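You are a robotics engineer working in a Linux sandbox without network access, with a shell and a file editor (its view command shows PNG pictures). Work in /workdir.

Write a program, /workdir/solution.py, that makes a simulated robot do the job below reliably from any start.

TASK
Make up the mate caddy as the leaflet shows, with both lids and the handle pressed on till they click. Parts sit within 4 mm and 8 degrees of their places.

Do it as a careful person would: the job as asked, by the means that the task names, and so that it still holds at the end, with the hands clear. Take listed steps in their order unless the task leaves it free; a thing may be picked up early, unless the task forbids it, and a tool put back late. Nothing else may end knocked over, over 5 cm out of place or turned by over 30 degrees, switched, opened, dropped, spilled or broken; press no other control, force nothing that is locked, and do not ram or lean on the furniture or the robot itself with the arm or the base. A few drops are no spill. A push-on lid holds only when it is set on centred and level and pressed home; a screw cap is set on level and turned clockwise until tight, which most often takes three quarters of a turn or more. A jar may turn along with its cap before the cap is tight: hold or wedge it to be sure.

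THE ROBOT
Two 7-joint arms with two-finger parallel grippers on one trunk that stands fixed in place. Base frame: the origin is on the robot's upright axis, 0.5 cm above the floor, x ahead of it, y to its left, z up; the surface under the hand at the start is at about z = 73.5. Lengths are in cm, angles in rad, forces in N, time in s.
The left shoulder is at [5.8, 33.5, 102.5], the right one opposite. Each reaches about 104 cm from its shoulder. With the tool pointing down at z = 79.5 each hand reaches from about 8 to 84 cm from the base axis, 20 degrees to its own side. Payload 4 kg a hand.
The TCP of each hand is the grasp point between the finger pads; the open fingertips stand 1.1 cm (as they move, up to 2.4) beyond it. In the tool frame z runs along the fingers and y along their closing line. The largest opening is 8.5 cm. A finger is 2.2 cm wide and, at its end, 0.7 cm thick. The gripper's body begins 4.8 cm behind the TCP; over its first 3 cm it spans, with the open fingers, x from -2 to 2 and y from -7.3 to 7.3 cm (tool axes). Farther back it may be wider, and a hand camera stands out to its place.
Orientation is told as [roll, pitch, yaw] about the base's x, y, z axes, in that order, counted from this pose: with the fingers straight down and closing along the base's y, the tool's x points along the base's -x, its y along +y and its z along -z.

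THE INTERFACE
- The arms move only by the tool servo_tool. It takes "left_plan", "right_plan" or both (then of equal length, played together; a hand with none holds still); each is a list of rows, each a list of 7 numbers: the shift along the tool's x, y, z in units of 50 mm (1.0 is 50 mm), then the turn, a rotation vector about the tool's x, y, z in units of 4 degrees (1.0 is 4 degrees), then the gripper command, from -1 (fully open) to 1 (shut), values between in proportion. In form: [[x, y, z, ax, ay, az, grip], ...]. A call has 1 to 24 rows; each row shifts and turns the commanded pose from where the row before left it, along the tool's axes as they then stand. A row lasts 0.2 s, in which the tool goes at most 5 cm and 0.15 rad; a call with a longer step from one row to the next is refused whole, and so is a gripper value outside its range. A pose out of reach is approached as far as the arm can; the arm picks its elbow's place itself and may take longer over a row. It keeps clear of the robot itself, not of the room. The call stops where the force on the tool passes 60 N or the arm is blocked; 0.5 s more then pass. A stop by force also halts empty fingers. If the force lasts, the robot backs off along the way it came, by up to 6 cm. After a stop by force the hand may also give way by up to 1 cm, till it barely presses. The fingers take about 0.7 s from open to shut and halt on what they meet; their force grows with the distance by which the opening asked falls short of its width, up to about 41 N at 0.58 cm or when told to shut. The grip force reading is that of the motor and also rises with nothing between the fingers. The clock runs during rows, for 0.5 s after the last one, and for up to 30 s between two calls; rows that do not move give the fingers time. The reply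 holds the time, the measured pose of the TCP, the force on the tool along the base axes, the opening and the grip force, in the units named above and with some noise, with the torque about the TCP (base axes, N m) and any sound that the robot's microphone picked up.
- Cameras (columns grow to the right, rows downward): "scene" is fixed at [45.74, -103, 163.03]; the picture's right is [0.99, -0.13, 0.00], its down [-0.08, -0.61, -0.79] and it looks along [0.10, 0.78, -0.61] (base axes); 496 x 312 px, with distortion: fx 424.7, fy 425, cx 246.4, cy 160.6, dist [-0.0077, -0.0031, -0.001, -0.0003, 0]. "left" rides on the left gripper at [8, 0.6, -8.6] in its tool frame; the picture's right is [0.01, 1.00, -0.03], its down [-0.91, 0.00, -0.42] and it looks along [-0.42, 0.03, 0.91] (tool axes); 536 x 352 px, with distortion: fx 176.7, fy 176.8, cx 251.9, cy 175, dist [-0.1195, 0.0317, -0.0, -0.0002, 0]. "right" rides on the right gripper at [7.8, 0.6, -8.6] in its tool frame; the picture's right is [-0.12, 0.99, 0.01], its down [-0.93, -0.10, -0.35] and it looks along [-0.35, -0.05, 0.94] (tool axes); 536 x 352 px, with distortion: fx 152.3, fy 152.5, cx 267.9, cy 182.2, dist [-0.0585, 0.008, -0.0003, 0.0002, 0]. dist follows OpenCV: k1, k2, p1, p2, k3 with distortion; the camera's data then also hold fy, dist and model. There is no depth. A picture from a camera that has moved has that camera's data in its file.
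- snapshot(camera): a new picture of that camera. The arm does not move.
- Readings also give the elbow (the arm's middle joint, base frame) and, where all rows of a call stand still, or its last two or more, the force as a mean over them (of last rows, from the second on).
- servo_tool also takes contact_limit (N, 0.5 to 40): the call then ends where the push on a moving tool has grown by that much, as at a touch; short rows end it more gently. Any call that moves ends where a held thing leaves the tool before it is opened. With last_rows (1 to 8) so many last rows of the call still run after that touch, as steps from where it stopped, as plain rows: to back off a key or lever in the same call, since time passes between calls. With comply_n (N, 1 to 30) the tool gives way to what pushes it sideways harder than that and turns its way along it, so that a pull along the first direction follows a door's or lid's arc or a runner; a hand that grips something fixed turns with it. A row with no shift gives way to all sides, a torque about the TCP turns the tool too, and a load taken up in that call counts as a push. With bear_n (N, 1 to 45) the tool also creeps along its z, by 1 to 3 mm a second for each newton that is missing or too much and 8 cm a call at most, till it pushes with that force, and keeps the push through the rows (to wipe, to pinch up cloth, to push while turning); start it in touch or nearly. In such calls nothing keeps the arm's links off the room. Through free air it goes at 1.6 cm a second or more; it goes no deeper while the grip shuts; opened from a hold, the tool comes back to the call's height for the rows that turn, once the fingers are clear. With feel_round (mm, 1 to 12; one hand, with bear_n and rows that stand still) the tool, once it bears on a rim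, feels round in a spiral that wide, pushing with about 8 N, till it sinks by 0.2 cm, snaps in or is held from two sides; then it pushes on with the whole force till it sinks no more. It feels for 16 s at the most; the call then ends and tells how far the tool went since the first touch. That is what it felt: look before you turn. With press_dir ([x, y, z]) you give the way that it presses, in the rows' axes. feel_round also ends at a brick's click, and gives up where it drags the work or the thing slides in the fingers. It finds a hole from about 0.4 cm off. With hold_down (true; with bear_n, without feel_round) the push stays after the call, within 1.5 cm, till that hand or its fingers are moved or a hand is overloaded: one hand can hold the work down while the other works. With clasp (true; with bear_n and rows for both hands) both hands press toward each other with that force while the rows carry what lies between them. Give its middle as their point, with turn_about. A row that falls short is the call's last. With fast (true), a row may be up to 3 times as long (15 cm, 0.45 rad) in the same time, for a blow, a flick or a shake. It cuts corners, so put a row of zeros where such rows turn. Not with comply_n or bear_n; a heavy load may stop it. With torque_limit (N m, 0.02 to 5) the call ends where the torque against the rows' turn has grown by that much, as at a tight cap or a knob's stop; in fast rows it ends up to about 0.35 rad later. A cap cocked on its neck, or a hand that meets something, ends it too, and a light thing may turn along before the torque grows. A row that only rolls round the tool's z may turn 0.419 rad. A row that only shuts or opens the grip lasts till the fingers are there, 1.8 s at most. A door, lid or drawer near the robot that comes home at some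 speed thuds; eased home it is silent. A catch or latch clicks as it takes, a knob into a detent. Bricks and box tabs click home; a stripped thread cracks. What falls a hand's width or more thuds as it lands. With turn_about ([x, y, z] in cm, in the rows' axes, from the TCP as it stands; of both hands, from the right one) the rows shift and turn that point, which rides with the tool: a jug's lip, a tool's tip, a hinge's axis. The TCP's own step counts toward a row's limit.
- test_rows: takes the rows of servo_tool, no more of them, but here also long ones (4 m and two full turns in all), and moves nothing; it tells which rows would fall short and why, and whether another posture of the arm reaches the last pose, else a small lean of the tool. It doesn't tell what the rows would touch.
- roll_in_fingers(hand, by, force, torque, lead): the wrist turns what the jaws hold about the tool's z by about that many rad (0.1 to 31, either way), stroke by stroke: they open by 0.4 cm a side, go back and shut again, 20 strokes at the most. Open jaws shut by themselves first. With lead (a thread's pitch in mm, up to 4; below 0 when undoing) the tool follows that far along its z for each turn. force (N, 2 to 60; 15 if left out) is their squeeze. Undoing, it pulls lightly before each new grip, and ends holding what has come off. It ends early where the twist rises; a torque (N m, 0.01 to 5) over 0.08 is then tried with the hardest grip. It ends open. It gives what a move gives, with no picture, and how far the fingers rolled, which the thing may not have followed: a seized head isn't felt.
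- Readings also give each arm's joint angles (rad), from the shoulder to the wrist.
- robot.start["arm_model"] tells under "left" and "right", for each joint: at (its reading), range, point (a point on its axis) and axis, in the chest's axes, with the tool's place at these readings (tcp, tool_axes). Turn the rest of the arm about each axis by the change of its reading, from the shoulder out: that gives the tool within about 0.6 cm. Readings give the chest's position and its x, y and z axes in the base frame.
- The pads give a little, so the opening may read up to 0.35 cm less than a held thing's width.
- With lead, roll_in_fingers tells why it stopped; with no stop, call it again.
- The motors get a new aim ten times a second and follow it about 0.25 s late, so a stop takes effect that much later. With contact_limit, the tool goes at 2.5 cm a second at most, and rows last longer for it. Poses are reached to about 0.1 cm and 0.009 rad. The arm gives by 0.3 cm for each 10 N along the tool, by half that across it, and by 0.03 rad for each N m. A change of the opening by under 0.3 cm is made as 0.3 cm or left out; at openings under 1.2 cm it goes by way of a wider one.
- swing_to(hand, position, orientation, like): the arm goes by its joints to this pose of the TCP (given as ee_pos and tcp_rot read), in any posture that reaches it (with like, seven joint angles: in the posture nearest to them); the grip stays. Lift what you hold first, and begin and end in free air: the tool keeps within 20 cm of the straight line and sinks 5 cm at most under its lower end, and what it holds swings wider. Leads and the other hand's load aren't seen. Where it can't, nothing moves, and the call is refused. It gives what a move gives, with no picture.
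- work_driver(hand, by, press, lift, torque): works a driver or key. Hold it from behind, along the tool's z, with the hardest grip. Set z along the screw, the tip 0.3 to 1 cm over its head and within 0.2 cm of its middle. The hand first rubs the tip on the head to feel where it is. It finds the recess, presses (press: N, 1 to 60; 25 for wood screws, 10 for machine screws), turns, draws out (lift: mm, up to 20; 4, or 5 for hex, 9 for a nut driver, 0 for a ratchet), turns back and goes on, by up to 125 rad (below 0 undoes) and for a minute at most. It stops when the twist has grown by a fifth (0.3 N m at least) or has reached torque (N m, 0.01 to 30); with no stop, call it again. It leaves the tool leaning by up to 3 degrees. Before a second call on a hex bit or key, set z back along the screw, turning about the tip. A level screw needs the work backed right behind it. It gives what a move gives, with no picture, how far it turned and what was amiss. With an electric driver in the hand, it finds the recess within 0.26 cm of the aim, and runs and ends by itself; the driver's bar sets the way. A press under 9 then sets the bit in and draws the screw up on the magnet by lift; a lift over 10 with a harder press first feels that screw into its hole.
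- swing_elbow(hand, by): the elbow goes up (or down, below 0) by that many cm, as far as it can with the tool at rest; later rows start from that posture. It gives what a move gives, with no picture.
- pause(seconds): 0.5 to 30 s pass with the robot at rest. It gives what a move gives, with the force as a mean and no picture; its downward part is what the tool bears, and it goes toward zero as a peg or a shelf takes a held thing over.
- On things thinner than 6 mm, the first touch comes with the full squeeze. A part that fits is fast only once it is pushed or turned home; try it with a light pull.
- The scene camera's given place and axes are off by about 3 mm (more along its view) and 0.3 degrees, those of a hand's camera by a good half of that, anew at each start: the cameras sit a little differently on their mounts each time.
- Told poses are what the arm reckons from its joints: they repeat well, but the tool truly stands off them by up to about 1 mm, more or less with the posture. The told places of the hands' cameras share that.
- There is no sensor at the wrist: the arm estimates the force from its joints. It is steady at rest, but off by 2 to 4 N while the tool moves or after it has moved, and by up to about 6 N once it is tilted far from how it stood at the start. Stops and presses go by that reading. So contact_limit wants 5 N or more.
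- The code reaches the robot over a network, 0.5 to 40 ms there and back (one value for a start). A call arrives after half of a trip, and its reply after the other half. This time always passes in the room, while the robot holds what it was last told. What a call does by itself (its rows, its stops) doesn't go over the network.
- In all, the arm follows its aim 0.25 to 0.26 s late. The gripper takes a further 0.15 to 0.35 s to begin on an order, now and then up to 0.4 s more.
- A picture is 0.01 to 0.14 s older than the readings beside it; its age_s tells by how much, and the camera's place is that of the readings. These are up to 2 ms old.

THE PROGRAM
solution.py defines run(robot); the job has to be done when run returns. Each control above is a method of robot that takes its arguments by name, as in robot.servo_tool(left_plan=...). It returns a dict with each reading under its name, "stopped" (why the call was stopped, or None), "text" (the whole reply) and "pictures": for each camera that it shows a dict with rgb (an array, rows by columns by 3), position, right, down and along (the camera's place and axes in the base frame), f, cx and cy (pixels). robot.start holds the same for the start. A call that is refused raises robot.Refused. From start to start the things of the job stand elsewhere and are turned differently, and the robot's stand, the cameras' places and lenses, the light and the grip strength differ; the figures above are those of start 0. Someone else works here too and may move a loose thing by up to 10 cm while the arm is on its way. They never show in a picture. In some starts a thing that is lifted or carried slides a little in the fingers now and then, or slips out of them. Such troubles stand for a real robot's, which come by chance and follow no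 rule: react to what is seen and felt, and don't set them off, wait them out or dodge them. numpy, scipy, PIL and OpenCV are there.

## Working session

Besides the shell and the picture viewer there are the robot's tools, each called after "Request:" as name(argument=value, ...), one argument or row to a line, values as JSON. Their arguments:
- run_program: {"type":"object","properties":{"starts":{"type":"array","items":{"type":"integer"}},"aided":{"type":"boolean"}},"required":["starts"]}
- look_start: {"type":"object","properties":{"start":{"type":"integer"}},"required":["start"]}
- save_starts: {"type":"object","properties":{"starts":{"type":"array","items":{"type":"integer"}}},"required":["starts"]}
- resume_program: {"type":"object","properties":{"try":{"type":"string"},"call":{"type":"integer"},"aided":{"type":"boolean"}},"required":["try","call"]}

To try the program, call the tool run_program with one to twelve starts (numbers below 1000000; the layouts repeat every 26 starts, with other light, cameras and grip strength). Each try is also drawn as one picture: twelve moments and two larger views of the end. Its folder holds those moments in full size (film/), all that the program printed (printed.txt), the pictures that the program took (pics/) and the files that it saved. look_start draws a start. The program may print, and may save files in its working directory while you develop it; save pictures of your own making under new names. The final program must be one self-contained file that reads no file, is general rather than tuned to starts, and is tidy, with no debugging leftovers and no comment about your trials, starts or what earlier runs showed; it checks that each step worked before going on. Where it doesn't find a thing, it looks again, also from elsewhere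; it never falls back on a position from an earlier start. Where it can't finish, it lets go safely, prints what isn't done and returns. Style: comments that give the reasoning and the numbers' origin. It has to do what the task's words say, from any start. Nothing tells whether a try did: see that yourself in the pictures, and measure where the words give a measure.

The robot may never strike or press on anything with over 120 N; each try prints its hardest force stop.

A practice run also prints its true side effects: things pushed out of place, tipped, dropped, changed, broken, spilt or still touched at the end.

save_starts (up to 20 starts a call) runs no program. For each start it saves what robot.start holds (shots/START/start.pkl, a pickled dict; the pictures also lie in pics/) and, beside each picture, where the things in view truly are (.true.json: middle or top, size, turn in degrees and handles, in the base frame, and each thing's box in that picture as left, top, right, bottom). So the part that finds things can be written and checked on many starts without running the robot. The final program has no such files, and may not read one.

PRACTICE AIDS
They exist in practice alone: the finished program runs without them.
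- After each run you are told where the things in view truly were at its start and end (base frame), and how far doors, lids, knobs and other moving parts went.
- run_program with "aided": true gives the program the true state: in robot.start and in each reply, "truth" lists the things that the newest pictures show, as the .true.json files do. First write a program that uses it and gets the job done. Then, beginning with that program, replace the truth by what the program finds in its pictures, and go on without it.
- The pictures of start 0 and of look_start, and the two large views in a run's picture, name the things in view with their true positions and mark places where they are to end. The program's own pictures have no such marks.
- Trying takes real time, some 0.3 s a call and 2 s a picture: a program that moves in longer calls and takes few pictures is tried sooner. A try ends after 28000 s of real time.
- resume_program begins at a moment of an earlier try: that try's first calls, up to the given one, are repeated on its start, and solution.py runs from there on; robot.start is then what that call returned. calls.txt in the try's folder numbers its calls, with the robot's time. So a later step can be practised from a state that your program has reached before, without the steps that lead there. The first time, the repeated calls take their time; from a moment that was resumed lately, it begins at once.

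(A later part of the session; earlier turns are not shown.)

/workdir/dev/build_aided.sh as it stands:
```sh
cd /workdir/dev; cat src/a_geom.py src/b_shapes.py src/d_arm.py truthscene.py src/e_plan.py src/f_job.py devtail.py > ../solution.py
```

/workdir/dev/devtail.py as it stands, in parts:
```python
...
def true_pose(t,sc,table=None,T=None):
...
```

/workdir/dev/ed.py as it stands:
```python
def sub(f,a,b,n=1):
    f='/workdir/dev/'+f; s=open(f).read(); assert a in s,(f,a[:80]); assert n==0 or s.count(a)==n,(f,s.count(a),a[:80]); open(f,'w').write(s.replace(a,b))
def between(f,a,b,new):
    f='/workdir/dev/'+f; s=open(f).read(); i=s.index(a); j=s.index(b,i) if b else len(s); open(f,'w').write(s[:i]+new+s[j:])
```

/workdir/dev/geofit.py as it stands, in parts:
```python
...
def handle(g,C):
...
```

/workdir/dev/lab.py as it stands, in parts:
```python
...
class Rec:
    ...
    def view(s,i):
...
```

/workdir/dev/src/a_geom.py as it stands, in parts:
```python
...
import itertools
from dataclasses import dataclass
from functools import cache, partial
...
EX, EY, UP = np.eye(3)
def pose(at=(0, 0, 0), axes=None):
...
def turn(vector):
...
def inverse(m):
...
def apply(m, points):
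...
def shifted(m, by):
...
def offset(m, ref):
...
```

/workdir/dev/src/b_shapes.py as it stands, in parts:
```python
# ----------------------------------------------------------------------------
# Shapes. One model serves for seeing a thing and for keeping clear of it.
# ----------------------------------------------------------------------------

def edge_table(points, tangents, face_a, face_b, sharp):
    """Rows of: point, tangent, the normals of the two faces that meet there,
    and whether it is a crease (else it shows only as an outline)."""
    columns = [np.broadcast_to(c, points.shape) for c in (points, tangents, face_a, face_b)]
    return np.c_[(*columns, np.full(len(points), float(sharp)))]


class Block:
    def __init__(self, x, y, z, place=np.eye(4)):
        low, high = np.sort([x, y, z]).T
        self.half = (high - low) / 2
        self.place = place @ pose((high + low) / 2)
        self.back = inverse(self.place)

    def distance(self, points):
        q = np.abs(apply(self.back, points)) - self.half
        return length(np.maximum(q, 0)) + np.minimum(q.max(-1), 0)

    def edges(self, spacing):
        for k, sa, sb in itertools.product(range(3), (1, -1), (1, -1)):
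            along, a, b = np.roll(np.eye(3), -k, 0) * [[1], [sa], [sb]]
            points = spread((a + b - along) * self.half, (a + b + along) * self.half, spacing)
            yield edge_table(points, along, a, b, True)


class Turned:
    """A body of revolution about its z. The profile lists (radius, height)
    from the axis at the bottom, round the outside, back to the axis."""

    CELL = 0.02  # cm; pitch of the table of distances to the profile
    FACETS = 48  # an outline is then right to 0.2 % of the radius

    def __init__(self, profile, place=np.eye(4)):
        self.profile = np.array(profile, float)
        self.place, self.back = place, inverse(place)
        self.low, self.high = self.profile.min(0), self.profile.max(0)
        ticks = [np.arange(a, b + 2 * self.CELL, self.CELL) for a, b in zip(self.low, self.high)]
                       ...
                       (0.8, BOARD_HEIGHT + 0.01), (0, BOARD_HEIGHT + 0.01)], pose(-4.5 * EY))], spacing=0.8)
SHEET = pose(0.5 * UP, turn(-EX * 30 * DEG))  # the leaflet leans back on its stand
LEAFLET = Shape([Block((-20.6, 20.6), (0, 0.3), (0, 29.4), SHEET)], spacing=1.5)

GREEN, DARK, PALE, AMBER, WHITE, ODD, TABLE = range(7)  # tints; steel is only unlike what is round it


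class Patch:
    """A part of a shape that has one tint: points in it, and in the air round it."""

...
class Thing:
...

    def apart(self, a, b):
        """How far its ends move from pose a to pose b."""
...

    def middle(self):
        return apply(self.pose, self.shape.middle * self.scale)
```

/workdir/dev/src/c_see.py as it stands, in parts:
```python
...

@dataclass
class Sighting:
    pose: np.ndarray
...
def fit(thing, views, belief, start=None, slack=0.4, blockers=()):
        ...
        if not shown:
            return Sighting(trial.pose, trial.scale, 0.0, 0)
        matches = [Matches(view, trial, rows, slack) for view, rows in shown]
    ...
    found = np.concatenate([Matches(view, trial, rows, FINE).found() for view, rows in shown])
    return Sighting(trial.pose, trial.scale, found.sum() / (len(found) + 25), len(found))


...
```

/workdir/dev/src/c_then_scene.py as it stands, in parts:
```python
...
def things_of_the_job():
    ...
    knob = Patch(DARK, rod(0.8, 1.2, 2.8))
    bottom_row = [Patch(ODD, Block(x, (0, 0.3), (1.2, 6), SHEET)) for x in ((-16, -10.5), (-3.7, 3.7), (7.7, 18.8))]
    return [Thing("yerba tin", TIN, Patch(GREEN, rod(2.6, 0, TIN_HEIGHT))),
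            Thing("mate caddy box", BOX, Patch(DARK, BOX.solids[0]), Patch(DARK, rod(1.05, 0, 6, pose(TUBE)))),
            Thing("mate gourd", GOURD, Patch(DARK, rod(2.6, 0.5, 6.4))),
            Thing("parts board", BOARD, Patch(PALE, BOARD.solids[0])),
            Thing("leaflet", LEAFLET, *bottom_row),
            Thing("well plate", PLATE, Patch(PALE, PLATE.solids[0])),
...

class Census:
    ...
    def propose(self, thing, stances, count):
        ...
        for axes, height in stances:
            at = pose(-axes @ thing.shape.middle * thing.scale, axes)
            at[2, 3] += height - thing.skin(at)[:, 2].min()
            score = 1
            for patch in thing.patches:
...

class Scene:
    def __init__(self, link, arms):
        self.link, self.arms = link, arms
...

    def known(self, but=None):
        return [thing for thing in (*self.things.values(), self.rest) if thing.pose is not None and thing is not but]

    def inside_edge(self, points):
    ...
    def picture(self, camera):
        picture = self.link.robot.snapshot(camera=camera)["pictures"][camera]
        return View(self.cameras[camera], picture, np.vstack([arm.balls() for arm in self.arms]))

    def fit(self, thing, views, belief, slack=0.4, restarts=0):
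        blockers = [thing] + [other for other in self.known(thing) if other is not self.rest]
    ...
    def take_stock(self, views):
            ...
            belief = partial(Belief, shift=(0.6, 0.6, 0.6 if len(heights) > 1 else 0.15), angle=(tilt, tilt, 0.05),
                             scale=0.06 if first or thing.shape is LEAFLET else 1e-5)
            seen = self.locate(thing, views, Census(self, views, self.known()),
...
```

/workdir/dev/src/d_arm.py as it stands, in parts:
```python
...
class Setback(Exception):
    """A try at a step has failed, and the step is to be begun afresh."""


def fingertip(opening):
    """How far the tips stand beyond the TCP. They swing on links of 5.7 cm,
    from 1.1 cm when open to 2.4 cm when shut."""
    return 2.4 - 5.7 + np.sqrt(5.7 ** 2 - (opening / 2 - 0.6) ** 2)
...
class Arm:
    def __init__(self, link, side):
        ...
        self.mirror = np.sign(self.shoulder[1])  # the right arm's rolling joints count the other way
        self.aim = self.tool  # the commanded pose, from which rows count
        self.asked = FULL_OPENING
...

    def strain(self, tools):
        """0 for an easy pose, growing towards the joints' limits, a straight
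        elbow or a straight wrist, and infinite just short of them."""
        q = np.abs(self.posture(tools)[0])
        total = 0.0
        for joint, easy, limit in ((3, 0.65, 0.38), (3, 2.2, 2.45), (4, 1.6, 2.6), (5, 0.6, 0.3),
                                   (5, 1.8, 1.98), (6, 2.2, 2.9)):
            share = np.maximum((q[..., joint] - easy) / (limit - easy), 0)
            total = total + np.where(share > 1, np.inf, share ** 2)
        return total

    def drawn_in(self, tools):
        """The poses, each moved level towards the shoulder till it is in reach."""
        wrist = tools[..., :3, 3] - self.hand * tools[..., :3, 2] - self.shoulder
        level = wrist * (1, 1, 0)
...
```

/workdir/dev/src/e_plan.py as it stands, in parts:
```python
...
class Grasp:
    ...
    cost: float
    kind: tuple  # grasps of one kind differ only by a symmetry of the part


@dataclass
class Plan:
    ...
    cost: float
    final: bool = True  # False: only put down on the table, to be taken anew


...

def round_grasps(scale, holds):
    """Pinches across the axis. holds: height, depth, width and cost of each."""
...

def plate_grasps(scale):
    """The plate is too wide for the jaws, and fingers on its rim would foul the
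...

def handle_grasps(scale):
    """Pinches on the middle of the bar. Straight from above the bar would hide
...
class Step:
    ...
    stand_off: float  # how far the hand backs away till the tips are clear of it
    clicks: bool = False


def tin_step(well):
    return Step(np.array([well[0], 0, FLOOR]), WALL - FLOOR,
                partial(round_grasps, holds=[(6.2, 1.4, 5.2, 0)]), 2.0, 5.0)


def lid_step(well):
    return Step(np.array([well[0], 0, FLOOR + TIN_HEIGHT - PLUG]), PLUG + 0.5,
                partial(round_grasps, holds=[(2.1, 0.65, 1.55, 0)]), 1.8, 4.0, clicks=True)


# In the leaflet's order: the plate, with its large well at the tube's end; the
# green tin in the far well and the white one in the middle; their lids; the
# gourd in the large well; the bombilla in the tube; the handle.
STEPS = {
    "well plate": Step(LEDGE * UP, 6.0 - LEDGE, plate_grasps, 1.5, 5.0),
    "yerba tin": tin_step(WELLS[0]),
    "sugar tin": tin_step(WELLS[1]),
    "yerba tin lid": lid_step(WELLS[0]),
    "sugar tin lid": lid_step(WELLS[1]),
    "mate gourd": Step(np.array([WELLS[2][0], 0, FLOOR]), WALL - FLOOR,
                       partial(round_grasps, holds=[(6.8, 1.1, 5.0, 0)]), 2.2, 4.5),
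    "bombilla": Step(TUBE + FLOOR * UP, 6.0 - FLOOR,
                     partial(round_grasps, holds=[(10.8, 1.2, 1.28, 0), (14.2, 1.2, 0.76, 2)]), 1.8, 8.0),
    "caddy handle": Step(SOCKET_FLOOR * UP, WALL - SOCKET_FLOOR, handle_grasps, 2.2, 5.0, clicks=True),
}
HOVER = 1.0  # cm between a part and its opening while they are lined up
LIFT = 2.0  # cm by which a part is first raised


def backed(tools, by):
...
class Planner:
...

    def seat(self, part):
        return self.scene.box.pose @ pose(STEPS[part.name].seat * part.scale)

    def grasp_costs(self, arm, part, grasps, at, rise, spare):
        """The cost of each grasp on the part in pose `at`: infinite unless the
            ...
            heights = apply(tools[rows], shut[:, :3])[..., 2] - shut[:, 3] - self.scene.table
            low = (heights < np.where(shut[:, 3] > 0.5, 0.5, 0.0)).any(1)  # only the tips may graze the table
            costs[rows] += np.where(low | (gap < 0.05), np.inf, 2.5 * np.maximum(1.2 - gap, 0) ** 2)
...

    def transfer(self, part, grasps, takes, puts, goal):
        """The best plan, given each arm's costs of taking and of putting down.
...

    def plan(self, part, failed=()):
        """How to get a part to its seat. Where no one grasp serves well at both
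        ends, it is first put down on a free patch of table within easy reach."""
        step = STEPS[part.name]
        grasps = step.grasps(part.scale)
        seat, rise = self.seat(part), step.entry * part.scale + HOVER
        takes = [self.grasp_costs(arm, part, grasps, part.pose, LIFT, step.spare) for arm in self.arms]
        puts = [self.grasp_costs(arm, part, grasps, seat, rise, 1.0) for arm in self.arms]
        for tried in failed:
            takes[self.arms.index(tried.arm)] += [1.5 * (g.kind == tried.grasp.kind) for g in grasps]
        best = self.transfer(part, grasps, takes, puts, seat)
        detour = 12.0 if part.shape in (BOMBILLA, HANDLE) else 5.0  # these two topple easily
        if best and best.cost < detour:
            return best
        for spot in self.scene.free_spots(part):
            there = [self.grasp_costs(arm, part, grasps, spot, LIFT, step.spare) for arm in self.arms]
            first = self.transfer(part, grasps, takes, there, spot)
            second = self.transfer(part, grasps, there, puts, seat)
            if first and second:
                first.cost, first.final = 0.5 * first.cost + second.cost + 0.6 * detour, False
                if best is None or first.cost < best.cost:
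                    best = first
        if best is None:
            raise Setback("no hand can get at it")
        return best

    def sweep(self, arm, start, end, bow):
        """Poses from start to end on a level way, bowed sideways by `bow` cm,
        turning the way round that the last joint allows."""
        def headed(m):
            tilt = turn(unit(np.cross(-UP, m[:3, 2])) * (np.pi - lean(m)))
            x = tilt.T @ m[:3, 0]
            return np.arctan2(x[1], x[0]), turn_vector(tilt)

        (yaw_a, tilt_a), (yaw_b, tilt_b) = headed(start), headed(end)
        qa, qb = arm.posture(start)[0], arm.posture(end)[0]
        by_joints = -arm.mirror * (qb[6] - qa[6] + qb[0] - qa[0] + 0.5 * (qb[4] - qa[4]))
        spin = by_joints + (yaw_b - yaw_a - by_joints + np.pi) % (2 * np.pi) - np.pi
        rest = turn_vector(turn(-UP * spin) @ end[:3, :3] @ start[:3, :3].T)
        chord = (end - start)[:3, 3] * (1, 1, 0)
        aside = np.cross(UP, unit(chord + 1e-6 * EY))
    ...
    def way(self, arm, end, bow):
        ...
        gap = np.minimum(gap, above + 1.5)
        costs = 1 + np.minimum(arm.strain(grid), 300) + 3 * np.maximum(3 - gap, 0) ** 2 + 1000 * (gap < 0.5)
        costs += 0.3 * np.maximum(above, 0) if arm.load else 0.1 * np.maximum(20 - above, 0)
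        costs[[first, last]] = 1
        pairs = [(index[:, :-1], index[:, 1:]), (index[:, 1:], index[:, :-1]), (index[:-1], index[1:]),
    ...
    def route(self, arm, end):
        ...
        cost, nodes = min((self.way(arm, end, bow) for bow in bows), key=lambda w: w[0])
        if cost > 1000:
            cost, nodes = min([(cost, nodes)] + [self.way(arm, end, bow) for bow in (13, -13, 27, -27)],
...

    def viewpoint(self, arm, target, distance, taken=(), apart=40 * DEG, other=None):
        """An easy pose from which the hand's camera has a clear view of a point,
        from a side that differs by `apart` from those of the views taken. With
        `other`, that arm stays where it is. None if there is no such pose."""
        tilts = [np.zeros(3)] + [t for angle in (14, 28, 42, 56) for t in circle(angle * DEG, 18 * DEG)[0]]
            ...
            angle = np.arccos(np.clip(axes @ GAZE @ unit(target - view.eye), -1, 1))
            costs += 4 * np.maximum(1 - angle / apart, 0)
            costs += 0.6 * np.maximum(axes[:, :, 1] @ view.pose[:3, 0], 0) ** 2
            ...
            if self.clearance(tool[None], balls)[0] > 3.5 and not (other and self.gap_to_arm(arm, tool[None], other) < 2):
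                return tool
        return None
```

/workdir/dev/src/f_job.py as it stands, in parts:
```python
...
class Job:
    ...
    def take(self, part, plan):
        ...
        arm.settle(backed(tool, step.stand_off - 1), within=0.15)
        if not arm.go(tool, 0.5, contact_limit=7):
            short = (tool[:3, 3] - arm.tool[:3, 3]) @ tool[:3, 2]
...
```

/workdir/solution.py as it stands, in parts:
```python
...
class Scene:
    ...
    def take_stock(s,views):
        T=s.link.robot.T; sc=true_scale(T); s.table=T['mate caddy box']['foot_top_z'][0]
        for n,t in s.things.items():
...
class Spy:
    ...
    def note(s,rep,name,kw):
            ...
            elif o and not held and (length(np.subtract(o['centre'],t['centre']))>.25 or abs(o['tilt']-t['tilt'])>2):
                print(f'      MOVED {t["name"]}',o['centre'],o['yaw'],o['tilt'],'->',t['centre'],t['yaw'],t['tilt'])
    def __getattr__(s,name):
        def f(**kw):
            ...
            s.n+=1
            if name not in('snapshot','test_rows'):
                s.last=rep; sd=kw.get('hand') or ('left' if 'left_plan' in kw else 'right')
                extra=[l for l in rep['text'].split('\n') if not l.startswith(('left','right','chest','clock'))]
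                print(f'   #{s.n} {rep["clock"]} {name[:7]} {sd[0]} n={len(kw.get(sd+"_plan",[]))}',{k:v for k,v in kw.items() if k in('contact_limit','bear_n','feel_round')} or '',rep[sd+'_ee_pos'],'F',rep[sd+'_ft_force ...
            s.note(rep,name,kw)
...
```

```bash
cd /workdir/dev; cat > e1.py <<'E'
from ed import *
f='src/c_then_scene.py'
between(f,'    bottom_row = ','    return [Thing("yerba tin"','')
sub(f,'Thing("leaflet", LEAFLET, *bottom_row),','''Thing("leaflet", LEAFLET, Patch(WHITE, LEAFLET.solids[0]),  # and its last two pictures
                  Patch(DARK, Block((-3, 3), (0, 0.3), (1.2, 4.2), SHEET)),
                  Patch(PALE, Block((8.5, 18), (0, 0.3), (2.2, 6), SHEET))),''')
sub(f,'scale=0.06 if first','scale=0.05 if first')
E
python e1.py
cat > t8.py <<'E'
from lab import *
from t6 import err
os.makedirs('/tmp/stock',exist_ok=True)
for st in map(int,sys.argv[1:]):
    r=Rec(st); S=Scene(r.link,r.arms); r.cams=S.cameras; V=[r.view(i) for i in range(1,10)]
    list(S.take_stock(V)); W=[r.view(i) for i in range(10,18)]; b=S.box
    pickle.dump(({n:(t.pose,t.scale) for n,t in S.things.items()},{k:c.trim for k,c in S.cameras.items()},S.table,S.edges),open(f'/tmp/stock/{st}.pkl','wb'))
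    t0=time.time(); S.calibrate(V+W); t1=time.time()-t0
    sup=[S.fit(b,W,Belief(b.pose@pose(axes=turn(UP*a)),.3,(1e-4,1e-4,.03)),.3).support for a in(0,np.pi)]
    E=np.array([t.middle()-r.T[n]['centre'] for n,t in S.things.items() if t.shape not in(LEAFLET,BOARD)])
    print(st,f'{t1:.0f}s flip {sup[0]:.2f} {sup[1]:.2f} ds {b.scale-r.sc:.3f} dT {S.table-r.table:.2f} box',E[1],'dyaw %.1f'%(offset(b.pose,true_pose(r.T[b.name],r.sc))[5]/DEG),'mean',E.mean(0),'max',np.abs(E).max(0),'trim',*[np.abs(c.trim/c.doubt).max().round(1) for c in S.cameras.values()])
E
export OMP_NUM_THREADS=1 OPENBLAS_NUM_THREADS=1; (python t8.py 16 17 18 19 20 21 22 23 24 25 26 27 > /tmp/p1 2>&1 & python t8.py 28 29 30 31 32 33 8 35 36 37 38 39 > /tmp/p2 2>&1; wait); cat /tmp/p1 /tmp/p2
```

```text
16 3s flip 0.37 0.34 ds -0.007 dT -0.03 box [ 0.01  0.05 -0.08] dyaw -0.1 mean [ 0.03  0.09 -0.03] max [0.13 0.24 0.18] trim 1.3 0.6 1.1
17 3s flip 0.35 0.33 ds -0.003 dT -0.03 box [-0.03 -0.06 -0.11] dyaw -0.2 mean [ 0.02 -0.03 -0.04] max [0.12 0.07 0.11] trim 1.2 1.6 0.5
18 3s flip 0.36 0.33 ds -0.000 dT -0.02 box [ 0.09  0.01 -0.03] dyaw -0.4 mean [ 0.09  0.06 -0.01] max [0.13 0.17 0.11] trim 0.6 1.7 1.4
19 3s flip 0.35 0.32 ds -0.004 dT -0.11 box [-0.03  0.01 -0.09] dyaw -0.0 mean [-0.    0.09 -0.04] max [0.09 0.23 0.29] trim 0.6 0.9 1.0
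20 3s flip 0.34 0.32 ds -0.006 dT 0.00 box [-0.02 -0.01 -0.07] dyaw -0.4 mean [0.   0.01 0.03] max [0.13 0.1  0.22] trim 0.8 1.0 1.4
21 3s flip 0.37 0.33 ds -0.005 dT 0.05 box [-0.07  0.02  0.02] dyaw 0.2 mean [-0.1   0.03  0.11] max [0.36 0.07 0.24] trim 0.3 1.8 1.6
22 3s flip 0.34 0.31 ds -0.006 dT 0.07 box [-0.04  0.03 -0.01] dyaw -0.2 mean [-0.04  0.06  0.07] max [0.18 0.17 0.15] trim 0.8 2.7 1.8
23 3s flip 0.33 0.30 ds -0.006 dT -0.06 box [ 0.09 -0.05 -0.08] dyaw -0.4 mean [ 0.1  -0.01 -0.04] max [0.19 0.16 0.17] trim 1.0 1.6 1.7
24 3s flip 0.39 0.36 ds -0.003 dT -0.10 box [-0.   -0.09 -0.04] dyaw 0.1 mean [ 0.05 -0.04 -0.02] max [0.17 0.11 0.1 ] trim 2.0 1.2 2.0
25 3s flip 0.35 0.32 ds -0.005 dT -0.07 box [ 0.04  0.07 -0.1 ] dyaw 0.6 mean [ 0.02  0.1  -0.05] max [0.09 0.19 0.14] trim 0.7 1.3 0.4
26 3s flip 0.32 0.30 ds -0.005 dT -0.06 box [-0.01  0.03 -0.01] dyaw 0.1 mean [0.01 0.02 0.03] max [0.11 0.04 0.17] trim 1.6 1.9 0.8
27 3s flip 0.34 0.31 ds -0.005 dT -0.08 box [-0.   -0.01 -0.06] dyaw -0.3 mean [-0.    0.04  0.01] max [0.05 0.08 0.15] trim 1.1 1.0 1.1
28 3s flip 0.37 0.34 ds -0.003 dT 0.01 box [-0.04  0.09 -0.02] dyaw 0.4 mean [-0.01  0.06  0.01] max [0.07 0.14 0.18] trim 1.3 1.9 1.6
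29 3s flip 0.39 0.36 ds -0.004 dT 0.04 box [-0.03  0.06  0.08] dyaw 0.0 mean [-0.07  0.04  0.06] max [0.13 0.12 0.32] trim 1.2 1.2 1.2
30 3s flip 0.38 0.35 ds -0.001 dT -0.03 box [-0.01  0.03 -0.03] dyaw -0.5 mean [0.04 0.05 0.02] max [0.15 0.1  0.22] trim 2.8 1.1 0.9
31 3s flip 0.37 0.35 ds -0.005 dT -0.02 box [0.03 0.03 0.04] dyaw -0.2 mean [ 0.05  0.02 -0.  ] max [0.09 0.08 0.14] trim 0.8 0.9 1.1
32 3s flip 0.34 0.31 ds -0.006 dT -0.03 box [ 0.02  0.01 -0.03] dyaw 0.3 mean [0.02 0.   0.03] max [0.11 0.18 0.1 ] trim 0.7 1.1 1.6
33 3s flip 0.40 0.37 ds -0.005 dT -0.06 box [ 0.    0.02 -0.07] dyaw 0.4 mean [0.01 0.08 0.03] max [0.21 0.34 0.25] trim 1.0 1.7 1.3
Traceback (most recent call last):
  File "/workdir/dev/t8.py", line 6, in <module>
    list(S.take_stock(V)); W=[r.view(i) for i in range(10,18)]; b=S.box
                              ~~~~~~^^^
  File "/workdir/dev/lab.py", line 16, in view
    e=s.L[i]; s.link.readings=e['readings']
      ~~~^^^
IndexError: list index out of range
```

```bash
cd /workdir/runs; grep -l Traceback 01[67]_*/printed.txt; tail -22 017_start8/printed.txt | cut -c1-220; grep -h "ROUTE\|REFUSED" 01[67]_*/printed.txt | head; grep -h '^   #' 01[67]_*/printed.txt | sed 's/.*q \[[^]]*\]//' | sed 's/[0-9.]\+/N/g' | sort | uniq -c | sort -rn | head
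```

```text
017_start8/printed.txt
   #44 71.2 servo_t l n=2  [27.92, 34.96, 115.43] F [-0.7, 1.2, 0.3] w 8.52 0.1 q [1.5, -0.6, 0.8, 1.7, 0.4, 1.8, -0.7] 
   #45 75.5 servo_t r n=19  [47.63, 8.21, 95.54] F [1.4, -0.5, -0.6] w 8.52 0.0 q [1.0, 0.8, 0.4, 1.1, -0.3, 1.4, 0.5] 
   #46 76.2 servo_t r n=1  [47.58, 8.13, 95.51] F [1.3, 0.0, -2.3] w 8.52 0.0 q [1.0, 0.8, 0.4, 1.1, -0.3, 1.4, 0.5] 
   #48 80.4 servo_t r n=18  [46.55, 3.3, 94.32] F [-0.7, 0.0, 0.2] w 8.52 0.1 q [0.9, 0.5, 0.6, 1.7, -0.9, 1.0, -0.4] 
   #49 81.1 servo_t r n=1  [46.56, 3.3, 94.3] F [-1.2, -0.2, 0.3] w 8.52 0.0 q [0.9, 0.5, 0.6, 1.7, -0.9, 1.0, -0.4] 
   #51 86.5 servo_t r n=24  [44.01, 5.72, 98.59] F [-0.7, -0.5, -2.1] w 8.52 0.1 q [1.1, 0.4, 0.4, 1.7, -0.1, 0.7, 1.0] 
   #52 88.8 servo_t r n=9  [43.02, 6.55, 94.47] F [-0.2, 0.1, -0.7] w 8.52 0.1 q [1.2, 0.4, 0.3, 1.8, 0.3, 0.5, 1.4] 
   #53 89.5 servo_t r n=1  [43.02, 6.53, 94.51] F [-1.0, -0.3, -1.7] w 8.52 0.2 q [1.2, 0.4, 0.3, 1.8, 0.3, 0.5, 1.4] 
   #55 93.6 servo_t r n=19  [36.2, 16.0, 91.2] F [1.4, -2.0, -1.9] w 8.52 0.0 q [1.6, 1.0, 0.5, 1.1, 0.4, 1.4, -0.2] 
   #56 94.4 servo_t r n=3  [36.21, 16.0, 91.25] F [1.0, -1.9, -1.8] w 8.52 0.0 q [1.6, 1.0, 0.5, 1.1, 0.4, 1.4, -0.2] 
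Traceback (most recent call last):
  File "solution.py", line 1114, in run
    try: job.work()
         ~~~~~~~~^^
  File "solution.py", line 1049, in survey
    self.travel(arm,tool); arm.follow([arm.aim]); self.scene.picture(arm.side)
    ~~~~~~~~~~~^^^^^^^^^^
  File "solution.py", line 906, in travel
    raise Setback("the arm didn't get there")
<run_path>.Setback: the arm didn't get there
END real 65 cpu 1
                                                                                                                                                                                                                            
   1017  
```

```bash
cd /workdir/runs; grep -B3 "ROUTE" 01[235]_*/printed.txt | cut -c1-150 | head -40; grep -h PLAN 013_*/printed.txt | sort | awk '{$NF="";print}' | cut -c6-75 | awk 'NR%3==0' | head -40; grep -h -B1 -A2 "left the tool" 01*/printed.txt | cut -c1-330
```

```text
bombilla right [10.8 -0.17] lean 10 cost 0.34 final True cpu 
bombilla right [10.8 0. ] lean 0 cost 0.01 final True cpu 
bombilla right [10.8 0. ] lean 0 cost 0.02 final True cpu 
bombilla right [10.8 0. ] lean 0 cost 0.02 final True cpu 
caddy handle right [ 0. -0.44] lean 25 cost 0.86 final True cpu 
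caddy handle right [ 0. -0.44] lean 25 cost 1.07 final True cpu 
caddy handle right [ 0.17 -0.44] lean 27 cost 1.53 final True cpu 
caddy handle right [0. 0.44] lean 25 cost 1.13 final True cpu 
mate gourd left [6.8 0. ] lean 0 cost 0.01 final True cpu 
mate gourd left [6.8 0. ] lean 0 cost 0.3 final True cpu 
mate gourd right [6.8 0.35] lean 20 cost 1.32 final True cpu 
mate gourd right [6.8 0. ] lean 0 cost 0.02 final True cpu 
sugar tin left [6.2 0.17] lean 10 cost 0.35 final True cpu 
sugar tin left [6.2 0.52] lean 30 cost 4.14 final True cpu 
sugar tin left [6.2 0. ] lean 0 cost 0.07 final True cpu 
sugar tin lid left [2.1 0. ] lean 0 cost 0.22 final True cpu 
sugar tin lid right [2.1 0.17] lean 10 cost 0.7 final True cpu 
sugar tin lid right [2.1 0. ] lean 0 cost 0.08 final True cpu 
sugar tin lid right [2.1 0. ] lean 0 cost 0.29 final True cpu 
sugar tin right [6.2 0.17] lean 10 cost 0.36 final True cpu 
well plate left [23] lean 30 cost 11.02 final False cpu 
well plate left [39] lean 0 cost 4.02 final True cpu 
well plate left [3] lean 0 cost 4.25 final True cpu 
well plate left [45] lean 10 cost 5.18 final True cpu 
well plate left [51] lean 20 cost 6.93 final True cpu 
well plate right [3] lean 0 cost 4.39 final True cpu 
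yerba tin left [6.2 0.35] lean 20 cost 1.92 final True cpu 
yerba tin left [6.2 0. ] lean 0 cost 0.31 final True cpu 
yerba tin lid left [2.1 0. ] lean 0 cost 0.21 final True cpu 
yerba tin lid right [2.1 0.17] lean 10 cost 1.07 final True cpu 
yerba tin lid right [2.1 0. ] lean 0 cost 0.16 final True cpu 
yerba tin lid right [2.1 0. ] lean 0 cost 0.35 final True cpu 
yerba tin right [ 6.2 -0.17] lean 10 cost 0.4 final True cpu 
yerba tin right [6.2 0.52] lean 30 cost 3.3 final True cpu 
      MOVED well plate [75.8, 31.8, 76.4] -105.0 11 -> [75.7, 31.4, 76.4] -103.0 11
   #33 50.0 servo_t l n=1  [73.0, 29.72, 78.7] F [2.1, 0.2, 1.9] w 0.4 0.0 q [0.2, 1.1, 0.3, 0.8, -0.3, 1.2, 0.4] stopped in row 1 (left hand): the held thing left the tool; the commanded pose is now the measured one
   #34 51.0 servo_t l n=1  [73.03, 29.72, 78.69] F [2.5, 0.1, 0.5] w 1.01 0.0 q [0.2, 1.1, 0.3, 0.8, -0.3, 1.2, 0.4] 
   #35 52.5 servo_t l n=5  [73.05, 29.8, 83.67] F [3.0, 1.6, 0.2] w 1.01 0.1 q [0.2, 1.1, 0.3, 0.8, -0.3, 1.3, 0.4] 
--
   #180 193.8 servo_t l n=1  [41.15, -13.79, 78.43] F [0.4, 0.2, -1.3] w 0.0 20.8 q [1.1, 0.8, 0.2, 1.5, -0.1, 0.6, -0.2] 
   #181 194.8 servo_t l n=1  [41.15, -13.78, 78.43] F [0.3, 0.1, -1.2] w 0.4 0.1 q [1.1, 0.8, 0.2, 1.5, -0.1, 0.6, -0.2] stopped in row 1 (left hand): the held thing left the tool; the commanded pose is now the measured one
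   #182 195.5 servo_t l n=1  [41.15, -13.79, 78.44] F [0.4, 0.4, -1.3] w 1.01 0.1 q [1.1, 0.8, 0.2, 1.5, -0.1, 0.6, -0.2] 
   #183 196.8 servo_t l n=4  [40.62, -13.34, 82.39] F [-0.2, 0.1, -1.6] w 1.01 0.0 q [1.1, 0.8, 0.2, 1.5, -0.1, 0.7, -0.2] 
--
== put caddy handle
   #223 265.6 servo_t r n=15  [75.05, -28.18, 95.06] F [0.3, -0.6, 1.1] w 0.0 29.7 q [-0.0, 0.8, 0.1, 1.1, -0.5, 1.0, -0.6] stopped in row 4 (right hand): the held thing left the tool; the commanded pose is now the measured one
      MOVED bombilla [72.6, -14.0, 82.3] 96.0 0 -> [72.9, -13.6, 82.3] 96.0 4
      held caddy handle in tool [-0.12  5.39 18.31] tilt 95 z [74.2, 78.1]
--
== put well plate
   #36 53.5 servo_t l n=16  [65.25, 17.81, 87.12] F [-0.3, -0.5, 0.3] w 0.0 28.6 q [0.5, 0.9, 0.5, 1.1, -0.4, 1.2, -0.8] heard: thud | stopped in row 7 (left hand): the held thing left the tool; the commanded pose is now the measured one
      held well plate in tool [ 2.54  4.86 13.16] tilt 0 z [73.7, 74.3]
well plate: it slipped out of the fingers
--
   #166 185.3 servo_t l n=1  [72.74, 11.77, 78.63] F [-0.3, 1.0, 0.6] w 1.68 41.7 q [0.3, 1.2, 0.0, 0.6, -0.0, 1.3, 0.5] 
   #167 186.5 servo_t l n=3  [72.74, 11.77, 80.74] F [1.6, 2.2, -1.2] w 0.0 33.8 q [0.3, 1.2, 0.0, 0.6, -0.0, 1.4, 0.5] stopped in row 3 (left hand): the held thing left the tool; the commanded pose is now the measured one
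      held yerba tin lid in tool [ 0.07 -0.28  4.44] tilt 0 z [75.0, 77.6]
yerba tin lid: it slipped out of the fingers
```

```bash
cd /workdir/dev; cat > e1.py <<'E'
from ed import *
f='src/b_shapes.py'
sub(f,'''    def apart(self, a, b):''','''    def bottom(self, at):
        return apply(at, self.shape.points * self.scale)[:, 2].min()

    def apart(self, a, b):''')
sub(f,'''    def middle(self):
        return apply(self.pose, self.shape.middle * self.scale)
''','''    def middle(self, at=None):
        return apply(self.pose if at is None else at, self.shape.middle * self.scale)

    def placed(self, axes, spot):
        """The pose with these axes that has its middle over the spot and its bottom level with it."""
        at = pose(spot - self.middle(pose(axes=axes)), axes)
        return shifted(at, (spot[2] - self.bottom(at)) * UP)

''')
sub(f,'''SHEET = pose(''','''SHEET = pose(''')
sub(f,'''spacing=1.5)

GREEN''','''spacing=1.5)

# How they come to lie when they topple. A lid then rests on its knob and its rim.
ON_SIDE = turn(EY * np.pi / 2)
TOPPLED = {TIN: ON_SIDE, GOURD: ON_SIDE, BOMBILLA: ON_SIDE, HANDLE: turn(EX * np.pi / 2), LID: turn(EY * 139 * DEG)}

GREEN''')
f='src/c_then_scene.py'
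sub(f,'''            at = pose(-axes @ thing.shape.middle * thing.scale, axes)
            at[2, 3] += height - thing.skin(at)[:, 2].min()
''','''            at = thing.placed(axes, height * UP)
''')
between(f,'    def fit(self, thing, views, belief',None,'''    def cargo(self, thing):
        return [other for other in self.known() if other.seated and thing is self.box]

    def fit(self, thing, views, belief, slack=0.3, restarts=0):
        blockers = [thing]
        for other in self.known(thing, self.rest):
            blockers.append(copy.copy(other))
            if other in self.cargo(thing):
                blockers[-1].pose = belief.pose @ inverse(thing.pose) @ other.pose
        return max(fit(thing, views, belief, start, slack, blockers) for start in [None, *belief.draws(restarts)])

    def overlaps(self, thing, at):
        """Whether it would be where something else is. On the flat things it may lie."""
        points = apply(at, thing.shape.points * thing.scale)
        return any(np.mean(other.distance(points) < (0.1 if other.shape in TOPPLED else -0.25)) > 0.3
                   for other in self.known(thing, self.rest, *self.cargo(thing)))

    def choose(self, thing, views, proposals, belief):
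        """The best of the proposed poses, by tints and edges together."""
        slack = 1.5 if thing.shape is LEAFLET else 0.7
        found = [(score, self.fit(thing, views, belief(at), slack)) for score, at in proposals]
        found = [(score * seen.support, seen) for score, seen in found if not self.overlaps(thing, seen.pose)]
        if not found:
            return Sighting(0.0, thing.pose, thing.scale, 0)
        best = max(found)[1]
        return max(best, self.fit(thing, views, belief(best.pose), slack / 2, 4))

    def take_stock(self, views):
        """Find what isn't known yet. It all stands upright: the plate on its rest,
        the handle and the bombilla on the board, the leaflet facing the robot.
        The first thing found tells the table's height and the set's scale."""
        if not self.known():
            self.edges = Census(self, views, []).table_edges()
        for thing in self.missing():
            first = not self.known()
            yaws = [0] if thing.round else range(-130, -50, 4) if thing.shape is LEAFLET else range(0, 360, 4)
            heights = (-1, 0, 1) if first else START_HEIGHTS.get(thing.shape, (0,))
            stances = [(turn(UP * yaw * DEG), height) for yaw in yaws for height in heights]
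            tilt = {PLATE: 0.06, BOMBILLA: 0.02}.get(thing.shape, LEVEL)
            belief = partial(Belief, shift=(0.6, 0.6, 0.6 if len(heights) > 1 else 0.15), angle=(tilt, tilt, 0.05),
                             scale=0.05 if first or thing.shape is LEAFLET else 1e-5)
            seen = self.choose(thing, views, Census(self, views, self.known()).propose(thing, stances, 10), belief)
            if seen.support > SEEN:
                thing.pose, thing.scale = seen.pose, seen.scale
                if len(self.known()) <= 3:
                    self.calibrate(views)
                if thing is self.plate:
                    self.rest.pose = pose((*thing.pose[:2, 3], self.table))

    def calibrate(self, views):
        things = [thing for thing in self.known(self.rest) if thing.shape not in (LEAFLET, BOARD)]
        if things:
            calibrate(things, views)
            self.table = (self.box if self.box in things else things[0]).pose[2, 3]
            for thing in self.things.values():
                if thing.shape is not LEAFLET:
                    thing.scale = things[0].scale

    def check_ends(self, thing, views):
        """The box and the plate look much the same either way round: compare both ways."""
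        ways = [thing.pose @ pose(axes=turn(UP * yaw)) for yaw in (0, np.pi)]
        thing.pose = max(self.fit(thing, views, self.resting(at)) for at in ways).pose

    def resting(self, at, doubt=0.3):
        """The belief about a thing at rest: on the bare table it stands level."""
        if lean(at) < 0.005 and abs(at[2, 3] - self.table) < 0.3:
            return Belief(shifted(at, (self.table - at[2, 3]) * UP), (doubt, doubt, 0.06), (LEVEL, LEVEL, doubt / 10))
        return Belief(at, (doubt, doubt, doubt / 2), doubt / 12)

    def move(self, thing, to):
        for other in self.cargo(thing):
            other.pose = to @ inverse(thing.pose) @ other.pose
        thing.pose = to

    def seek(self, thing, views, radius, stances, belief):
        """The best sighting within that radius of where it was. What has been
        put into the box hides much of it, but shows where it is."""
        census = Census(self, views, self.known(thing, *self.cargo(thing)), thing.middle(), radius)
        proposals = [(score, at @ inverse(lead.pose) @ thing.pose) for lead in (thing, *self.cargo(thing)[:2])
                     for score, at in census.propose(lead, stances(lead), 3 + radius // 6)]
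        return self.choose(thing, views, proposals, belief)

    def pushed(self, thing):
        """The stances that it may have after a push."""
        heights = {round(thing.bottom(thing.pose) - self.table, 1)}
        if min(heights) > 0.5 and not thing.seated:
            heights.add(0.0)
        yaws = [0] if thing.round and lean(thing.pose) < 0.3 else sorted(range(-25, 26, 5), key=abs)
        return [(turn(UP * yaw * DEG) @ thing.pose[:3, :3], height) for yaw in yaws for height in heights]

    def fallen(self, thing):
        """The stances that it may have after a fall: on the table, the board or the box."""
        if thing is self.box or thing.seated:
            return self.pushed(thing)
        yaws = turn(np.arange(0, 360, 15 if thing.shape in (TIN, GOURD, LID) else 6)[:, None] * DEG * UP)
        attitudes = [*yaws[:1 if thing.round else None]]
        if thing.shape in TOPPLED:
            attitudes += [*yaws @ TOPPLED[thing.shape]]
        return [(axes, height) for axes in attitudes for height in (0, BOARD_HEIGHT, LEDGE + 1)]

    def track(self, thing, views, closely=True):
        """Keep up with a thing that someone may have pushed. Whether it was seen."""
        seen = self.fit(thing, views, self.resting(thing.pose))
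        if closely or (seen.count > 60 and seen.support < SEEN):
            rival = self.seek(thing, views, 14, self.pushed, partial(self.resting, doubt=0.6))
            if rival.support > max(seen.support + CLEARLY, SEEN + CLEARLY):
                seen, closely = rival, True
        if closely and seen.support > SEEN:
            self.move(thing, seen.pose)
        return seen.support > SEEN

    def review(self, views, focus):
        """Track the one thing closely, and see that the others still stand where they did."""
        for thing in self.known(focus, self.rest, self.things["leaflet"], *(arm.load for arm in self.arms)):
            if not thing.seated:
                self.track(thing, views, False)
        return self.track(focus, views)

    def recover(self, thing, views, radius):
        """Find a thing that may have fallen. Whether it was seen."""
        belief = partial(self.resting, doubt=0.6) if thing is self.box else partial(Belief, shift=0.6, angle=0.12)
        seen = max(self.fit(thing, views, belief(thing.pose), 0.5, 4), self.seek(thing, views, radius, self.fallen, belief))
        if seen.support > SEEN + CLEARLY:
            self.move(thing, seen.pose)
        return seen.support > SEEN + CLEARLY

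    def inspect(self, part, views, restarts=0):
        """Refit a part that sits in the box. Whether it was seen."""
        tilt = 0.03 if part.round else 0.008
        seen = self.fit(part, views, Belief(part.pose, (0.2, 0.2, 0.1), tilt, pose(part.middle())), 0.2, restarts)
        if seen.support > SEEN:
            part.pose = seen.pose
        return seen.support > SEEN

    def inspect_load(self, arm, views):
        """See how the part sits in the fingers: as it did, or has it slid? Along
        the closing line it can't. Whether it was seen."""
        part, pinch_point = arm.load, arm.tool @ pose(1.2 * UP)
        seen = self.fit(part, views, Belief(part.pose, (0.15, 0.06, 0.12), 0.02, pinch_point), 0.15)
        slid = self.fit(part, views, Belief(part.pose, (0.8, 0.08, 0.8), (0.05, 0.1, 0.05), pinch_point), 0.5, 12)
        if slid.support > seen.support + CLEARLY:
            seen = slid
        if seen.support > SEEN:
            part.pose, arm.hold = seen.pose, inverse(arm.tool) @ seen.pose
        return seen.support > SEEN


''')
sub(f,'''    def known(self, but=None):
        return [thing for thing in (*self.things.values(), self.rest) if thing.pose is not None and thing is not but]
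''','''    def known(self, *but):
        return [thing for thing in (*self.things.values(), self.rest) if thing.pose is not None and thing not in but]

    def missing(self):
        return [thing for thing in self.things.values() if thing.pose is None]
''')
sub(f,'''class Scene:
''','''START_HEIGHTS = {PLATE: (0.5, 1.5), HANDLE: (BOARD_HEIGHT,), BOMBILLA: (BOARD_HEIGHT,)}
LEVEL = 1e-4  # rad; the doubt about the tilt of what stands flat
SEEN = 0.13  # a true pose has a support of 0.2 to 0.6, a chance one seldom over 0.1
CLEARLY = 0.04  # by how much a new pose has to beat the one that was expected


class Scene:
''')
f='src/c_see.py'
between(f,'@dataclass\nclass Sighting','FINE = ','''@dataclass(order=True)
class Sighting:
    support: float  # the share of the expected edges that were found, less chance
    pose: np.ndarray = field(compare=False)
    scale: float
    count: int  # how many edge samples were expected


''')
sub(f,'Sighting(trial.pose, trial.scale, 0.0, 0)','Sighting(0.0, trial.pose, trial.scale, 0)')
sub(f,'Sighting(trial.pose, trial.scale, found.sum() / (len(found) + 25), len(found))','Sighting(found.sum() / (len(found) + 25), trial.pose, trial.scale, len(found))')
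sub('src/a_geom.py','import dataclass','import dataclass, field')

f='src/d_arm.py'
sub(f,'''        self.aim = self.tool  # the commanded''','''        self.home = pose(self.shoulder + (22, 9 * self.mirror, 13), tool_axes(np.pi))  # high up and out of the way
        self.aim = self.tool  # the commanded''')
between(f,'    def strain(self','    def drawn_in','''    def strain(self, tools):
        """0 for an easy pose, growing towards the joints' limits, a straight elbow,
        a straight wrist or the other hand's home, and infinite just short of them."""
        q = np.moveaxis(np.abs(self.posture(tools)[0]), -1, 0)
        wrist = tools[..., :2, 3] - self.hand * tools[..., :2, 2]
        room = length(wrist - self.home[:2, 3] * (1, -1))
        total = 0.0
        for value, easy, limit in ((q[3], 0.65, 0.38), (q[3], 2.2, 2.45), (q[4], 1.6, 2.6), (q[5], 0.6, 0.3),
                                   (q[5], 1.8, 1.98), (q[6], 2.2, 2.9), (room, 32, 21)):
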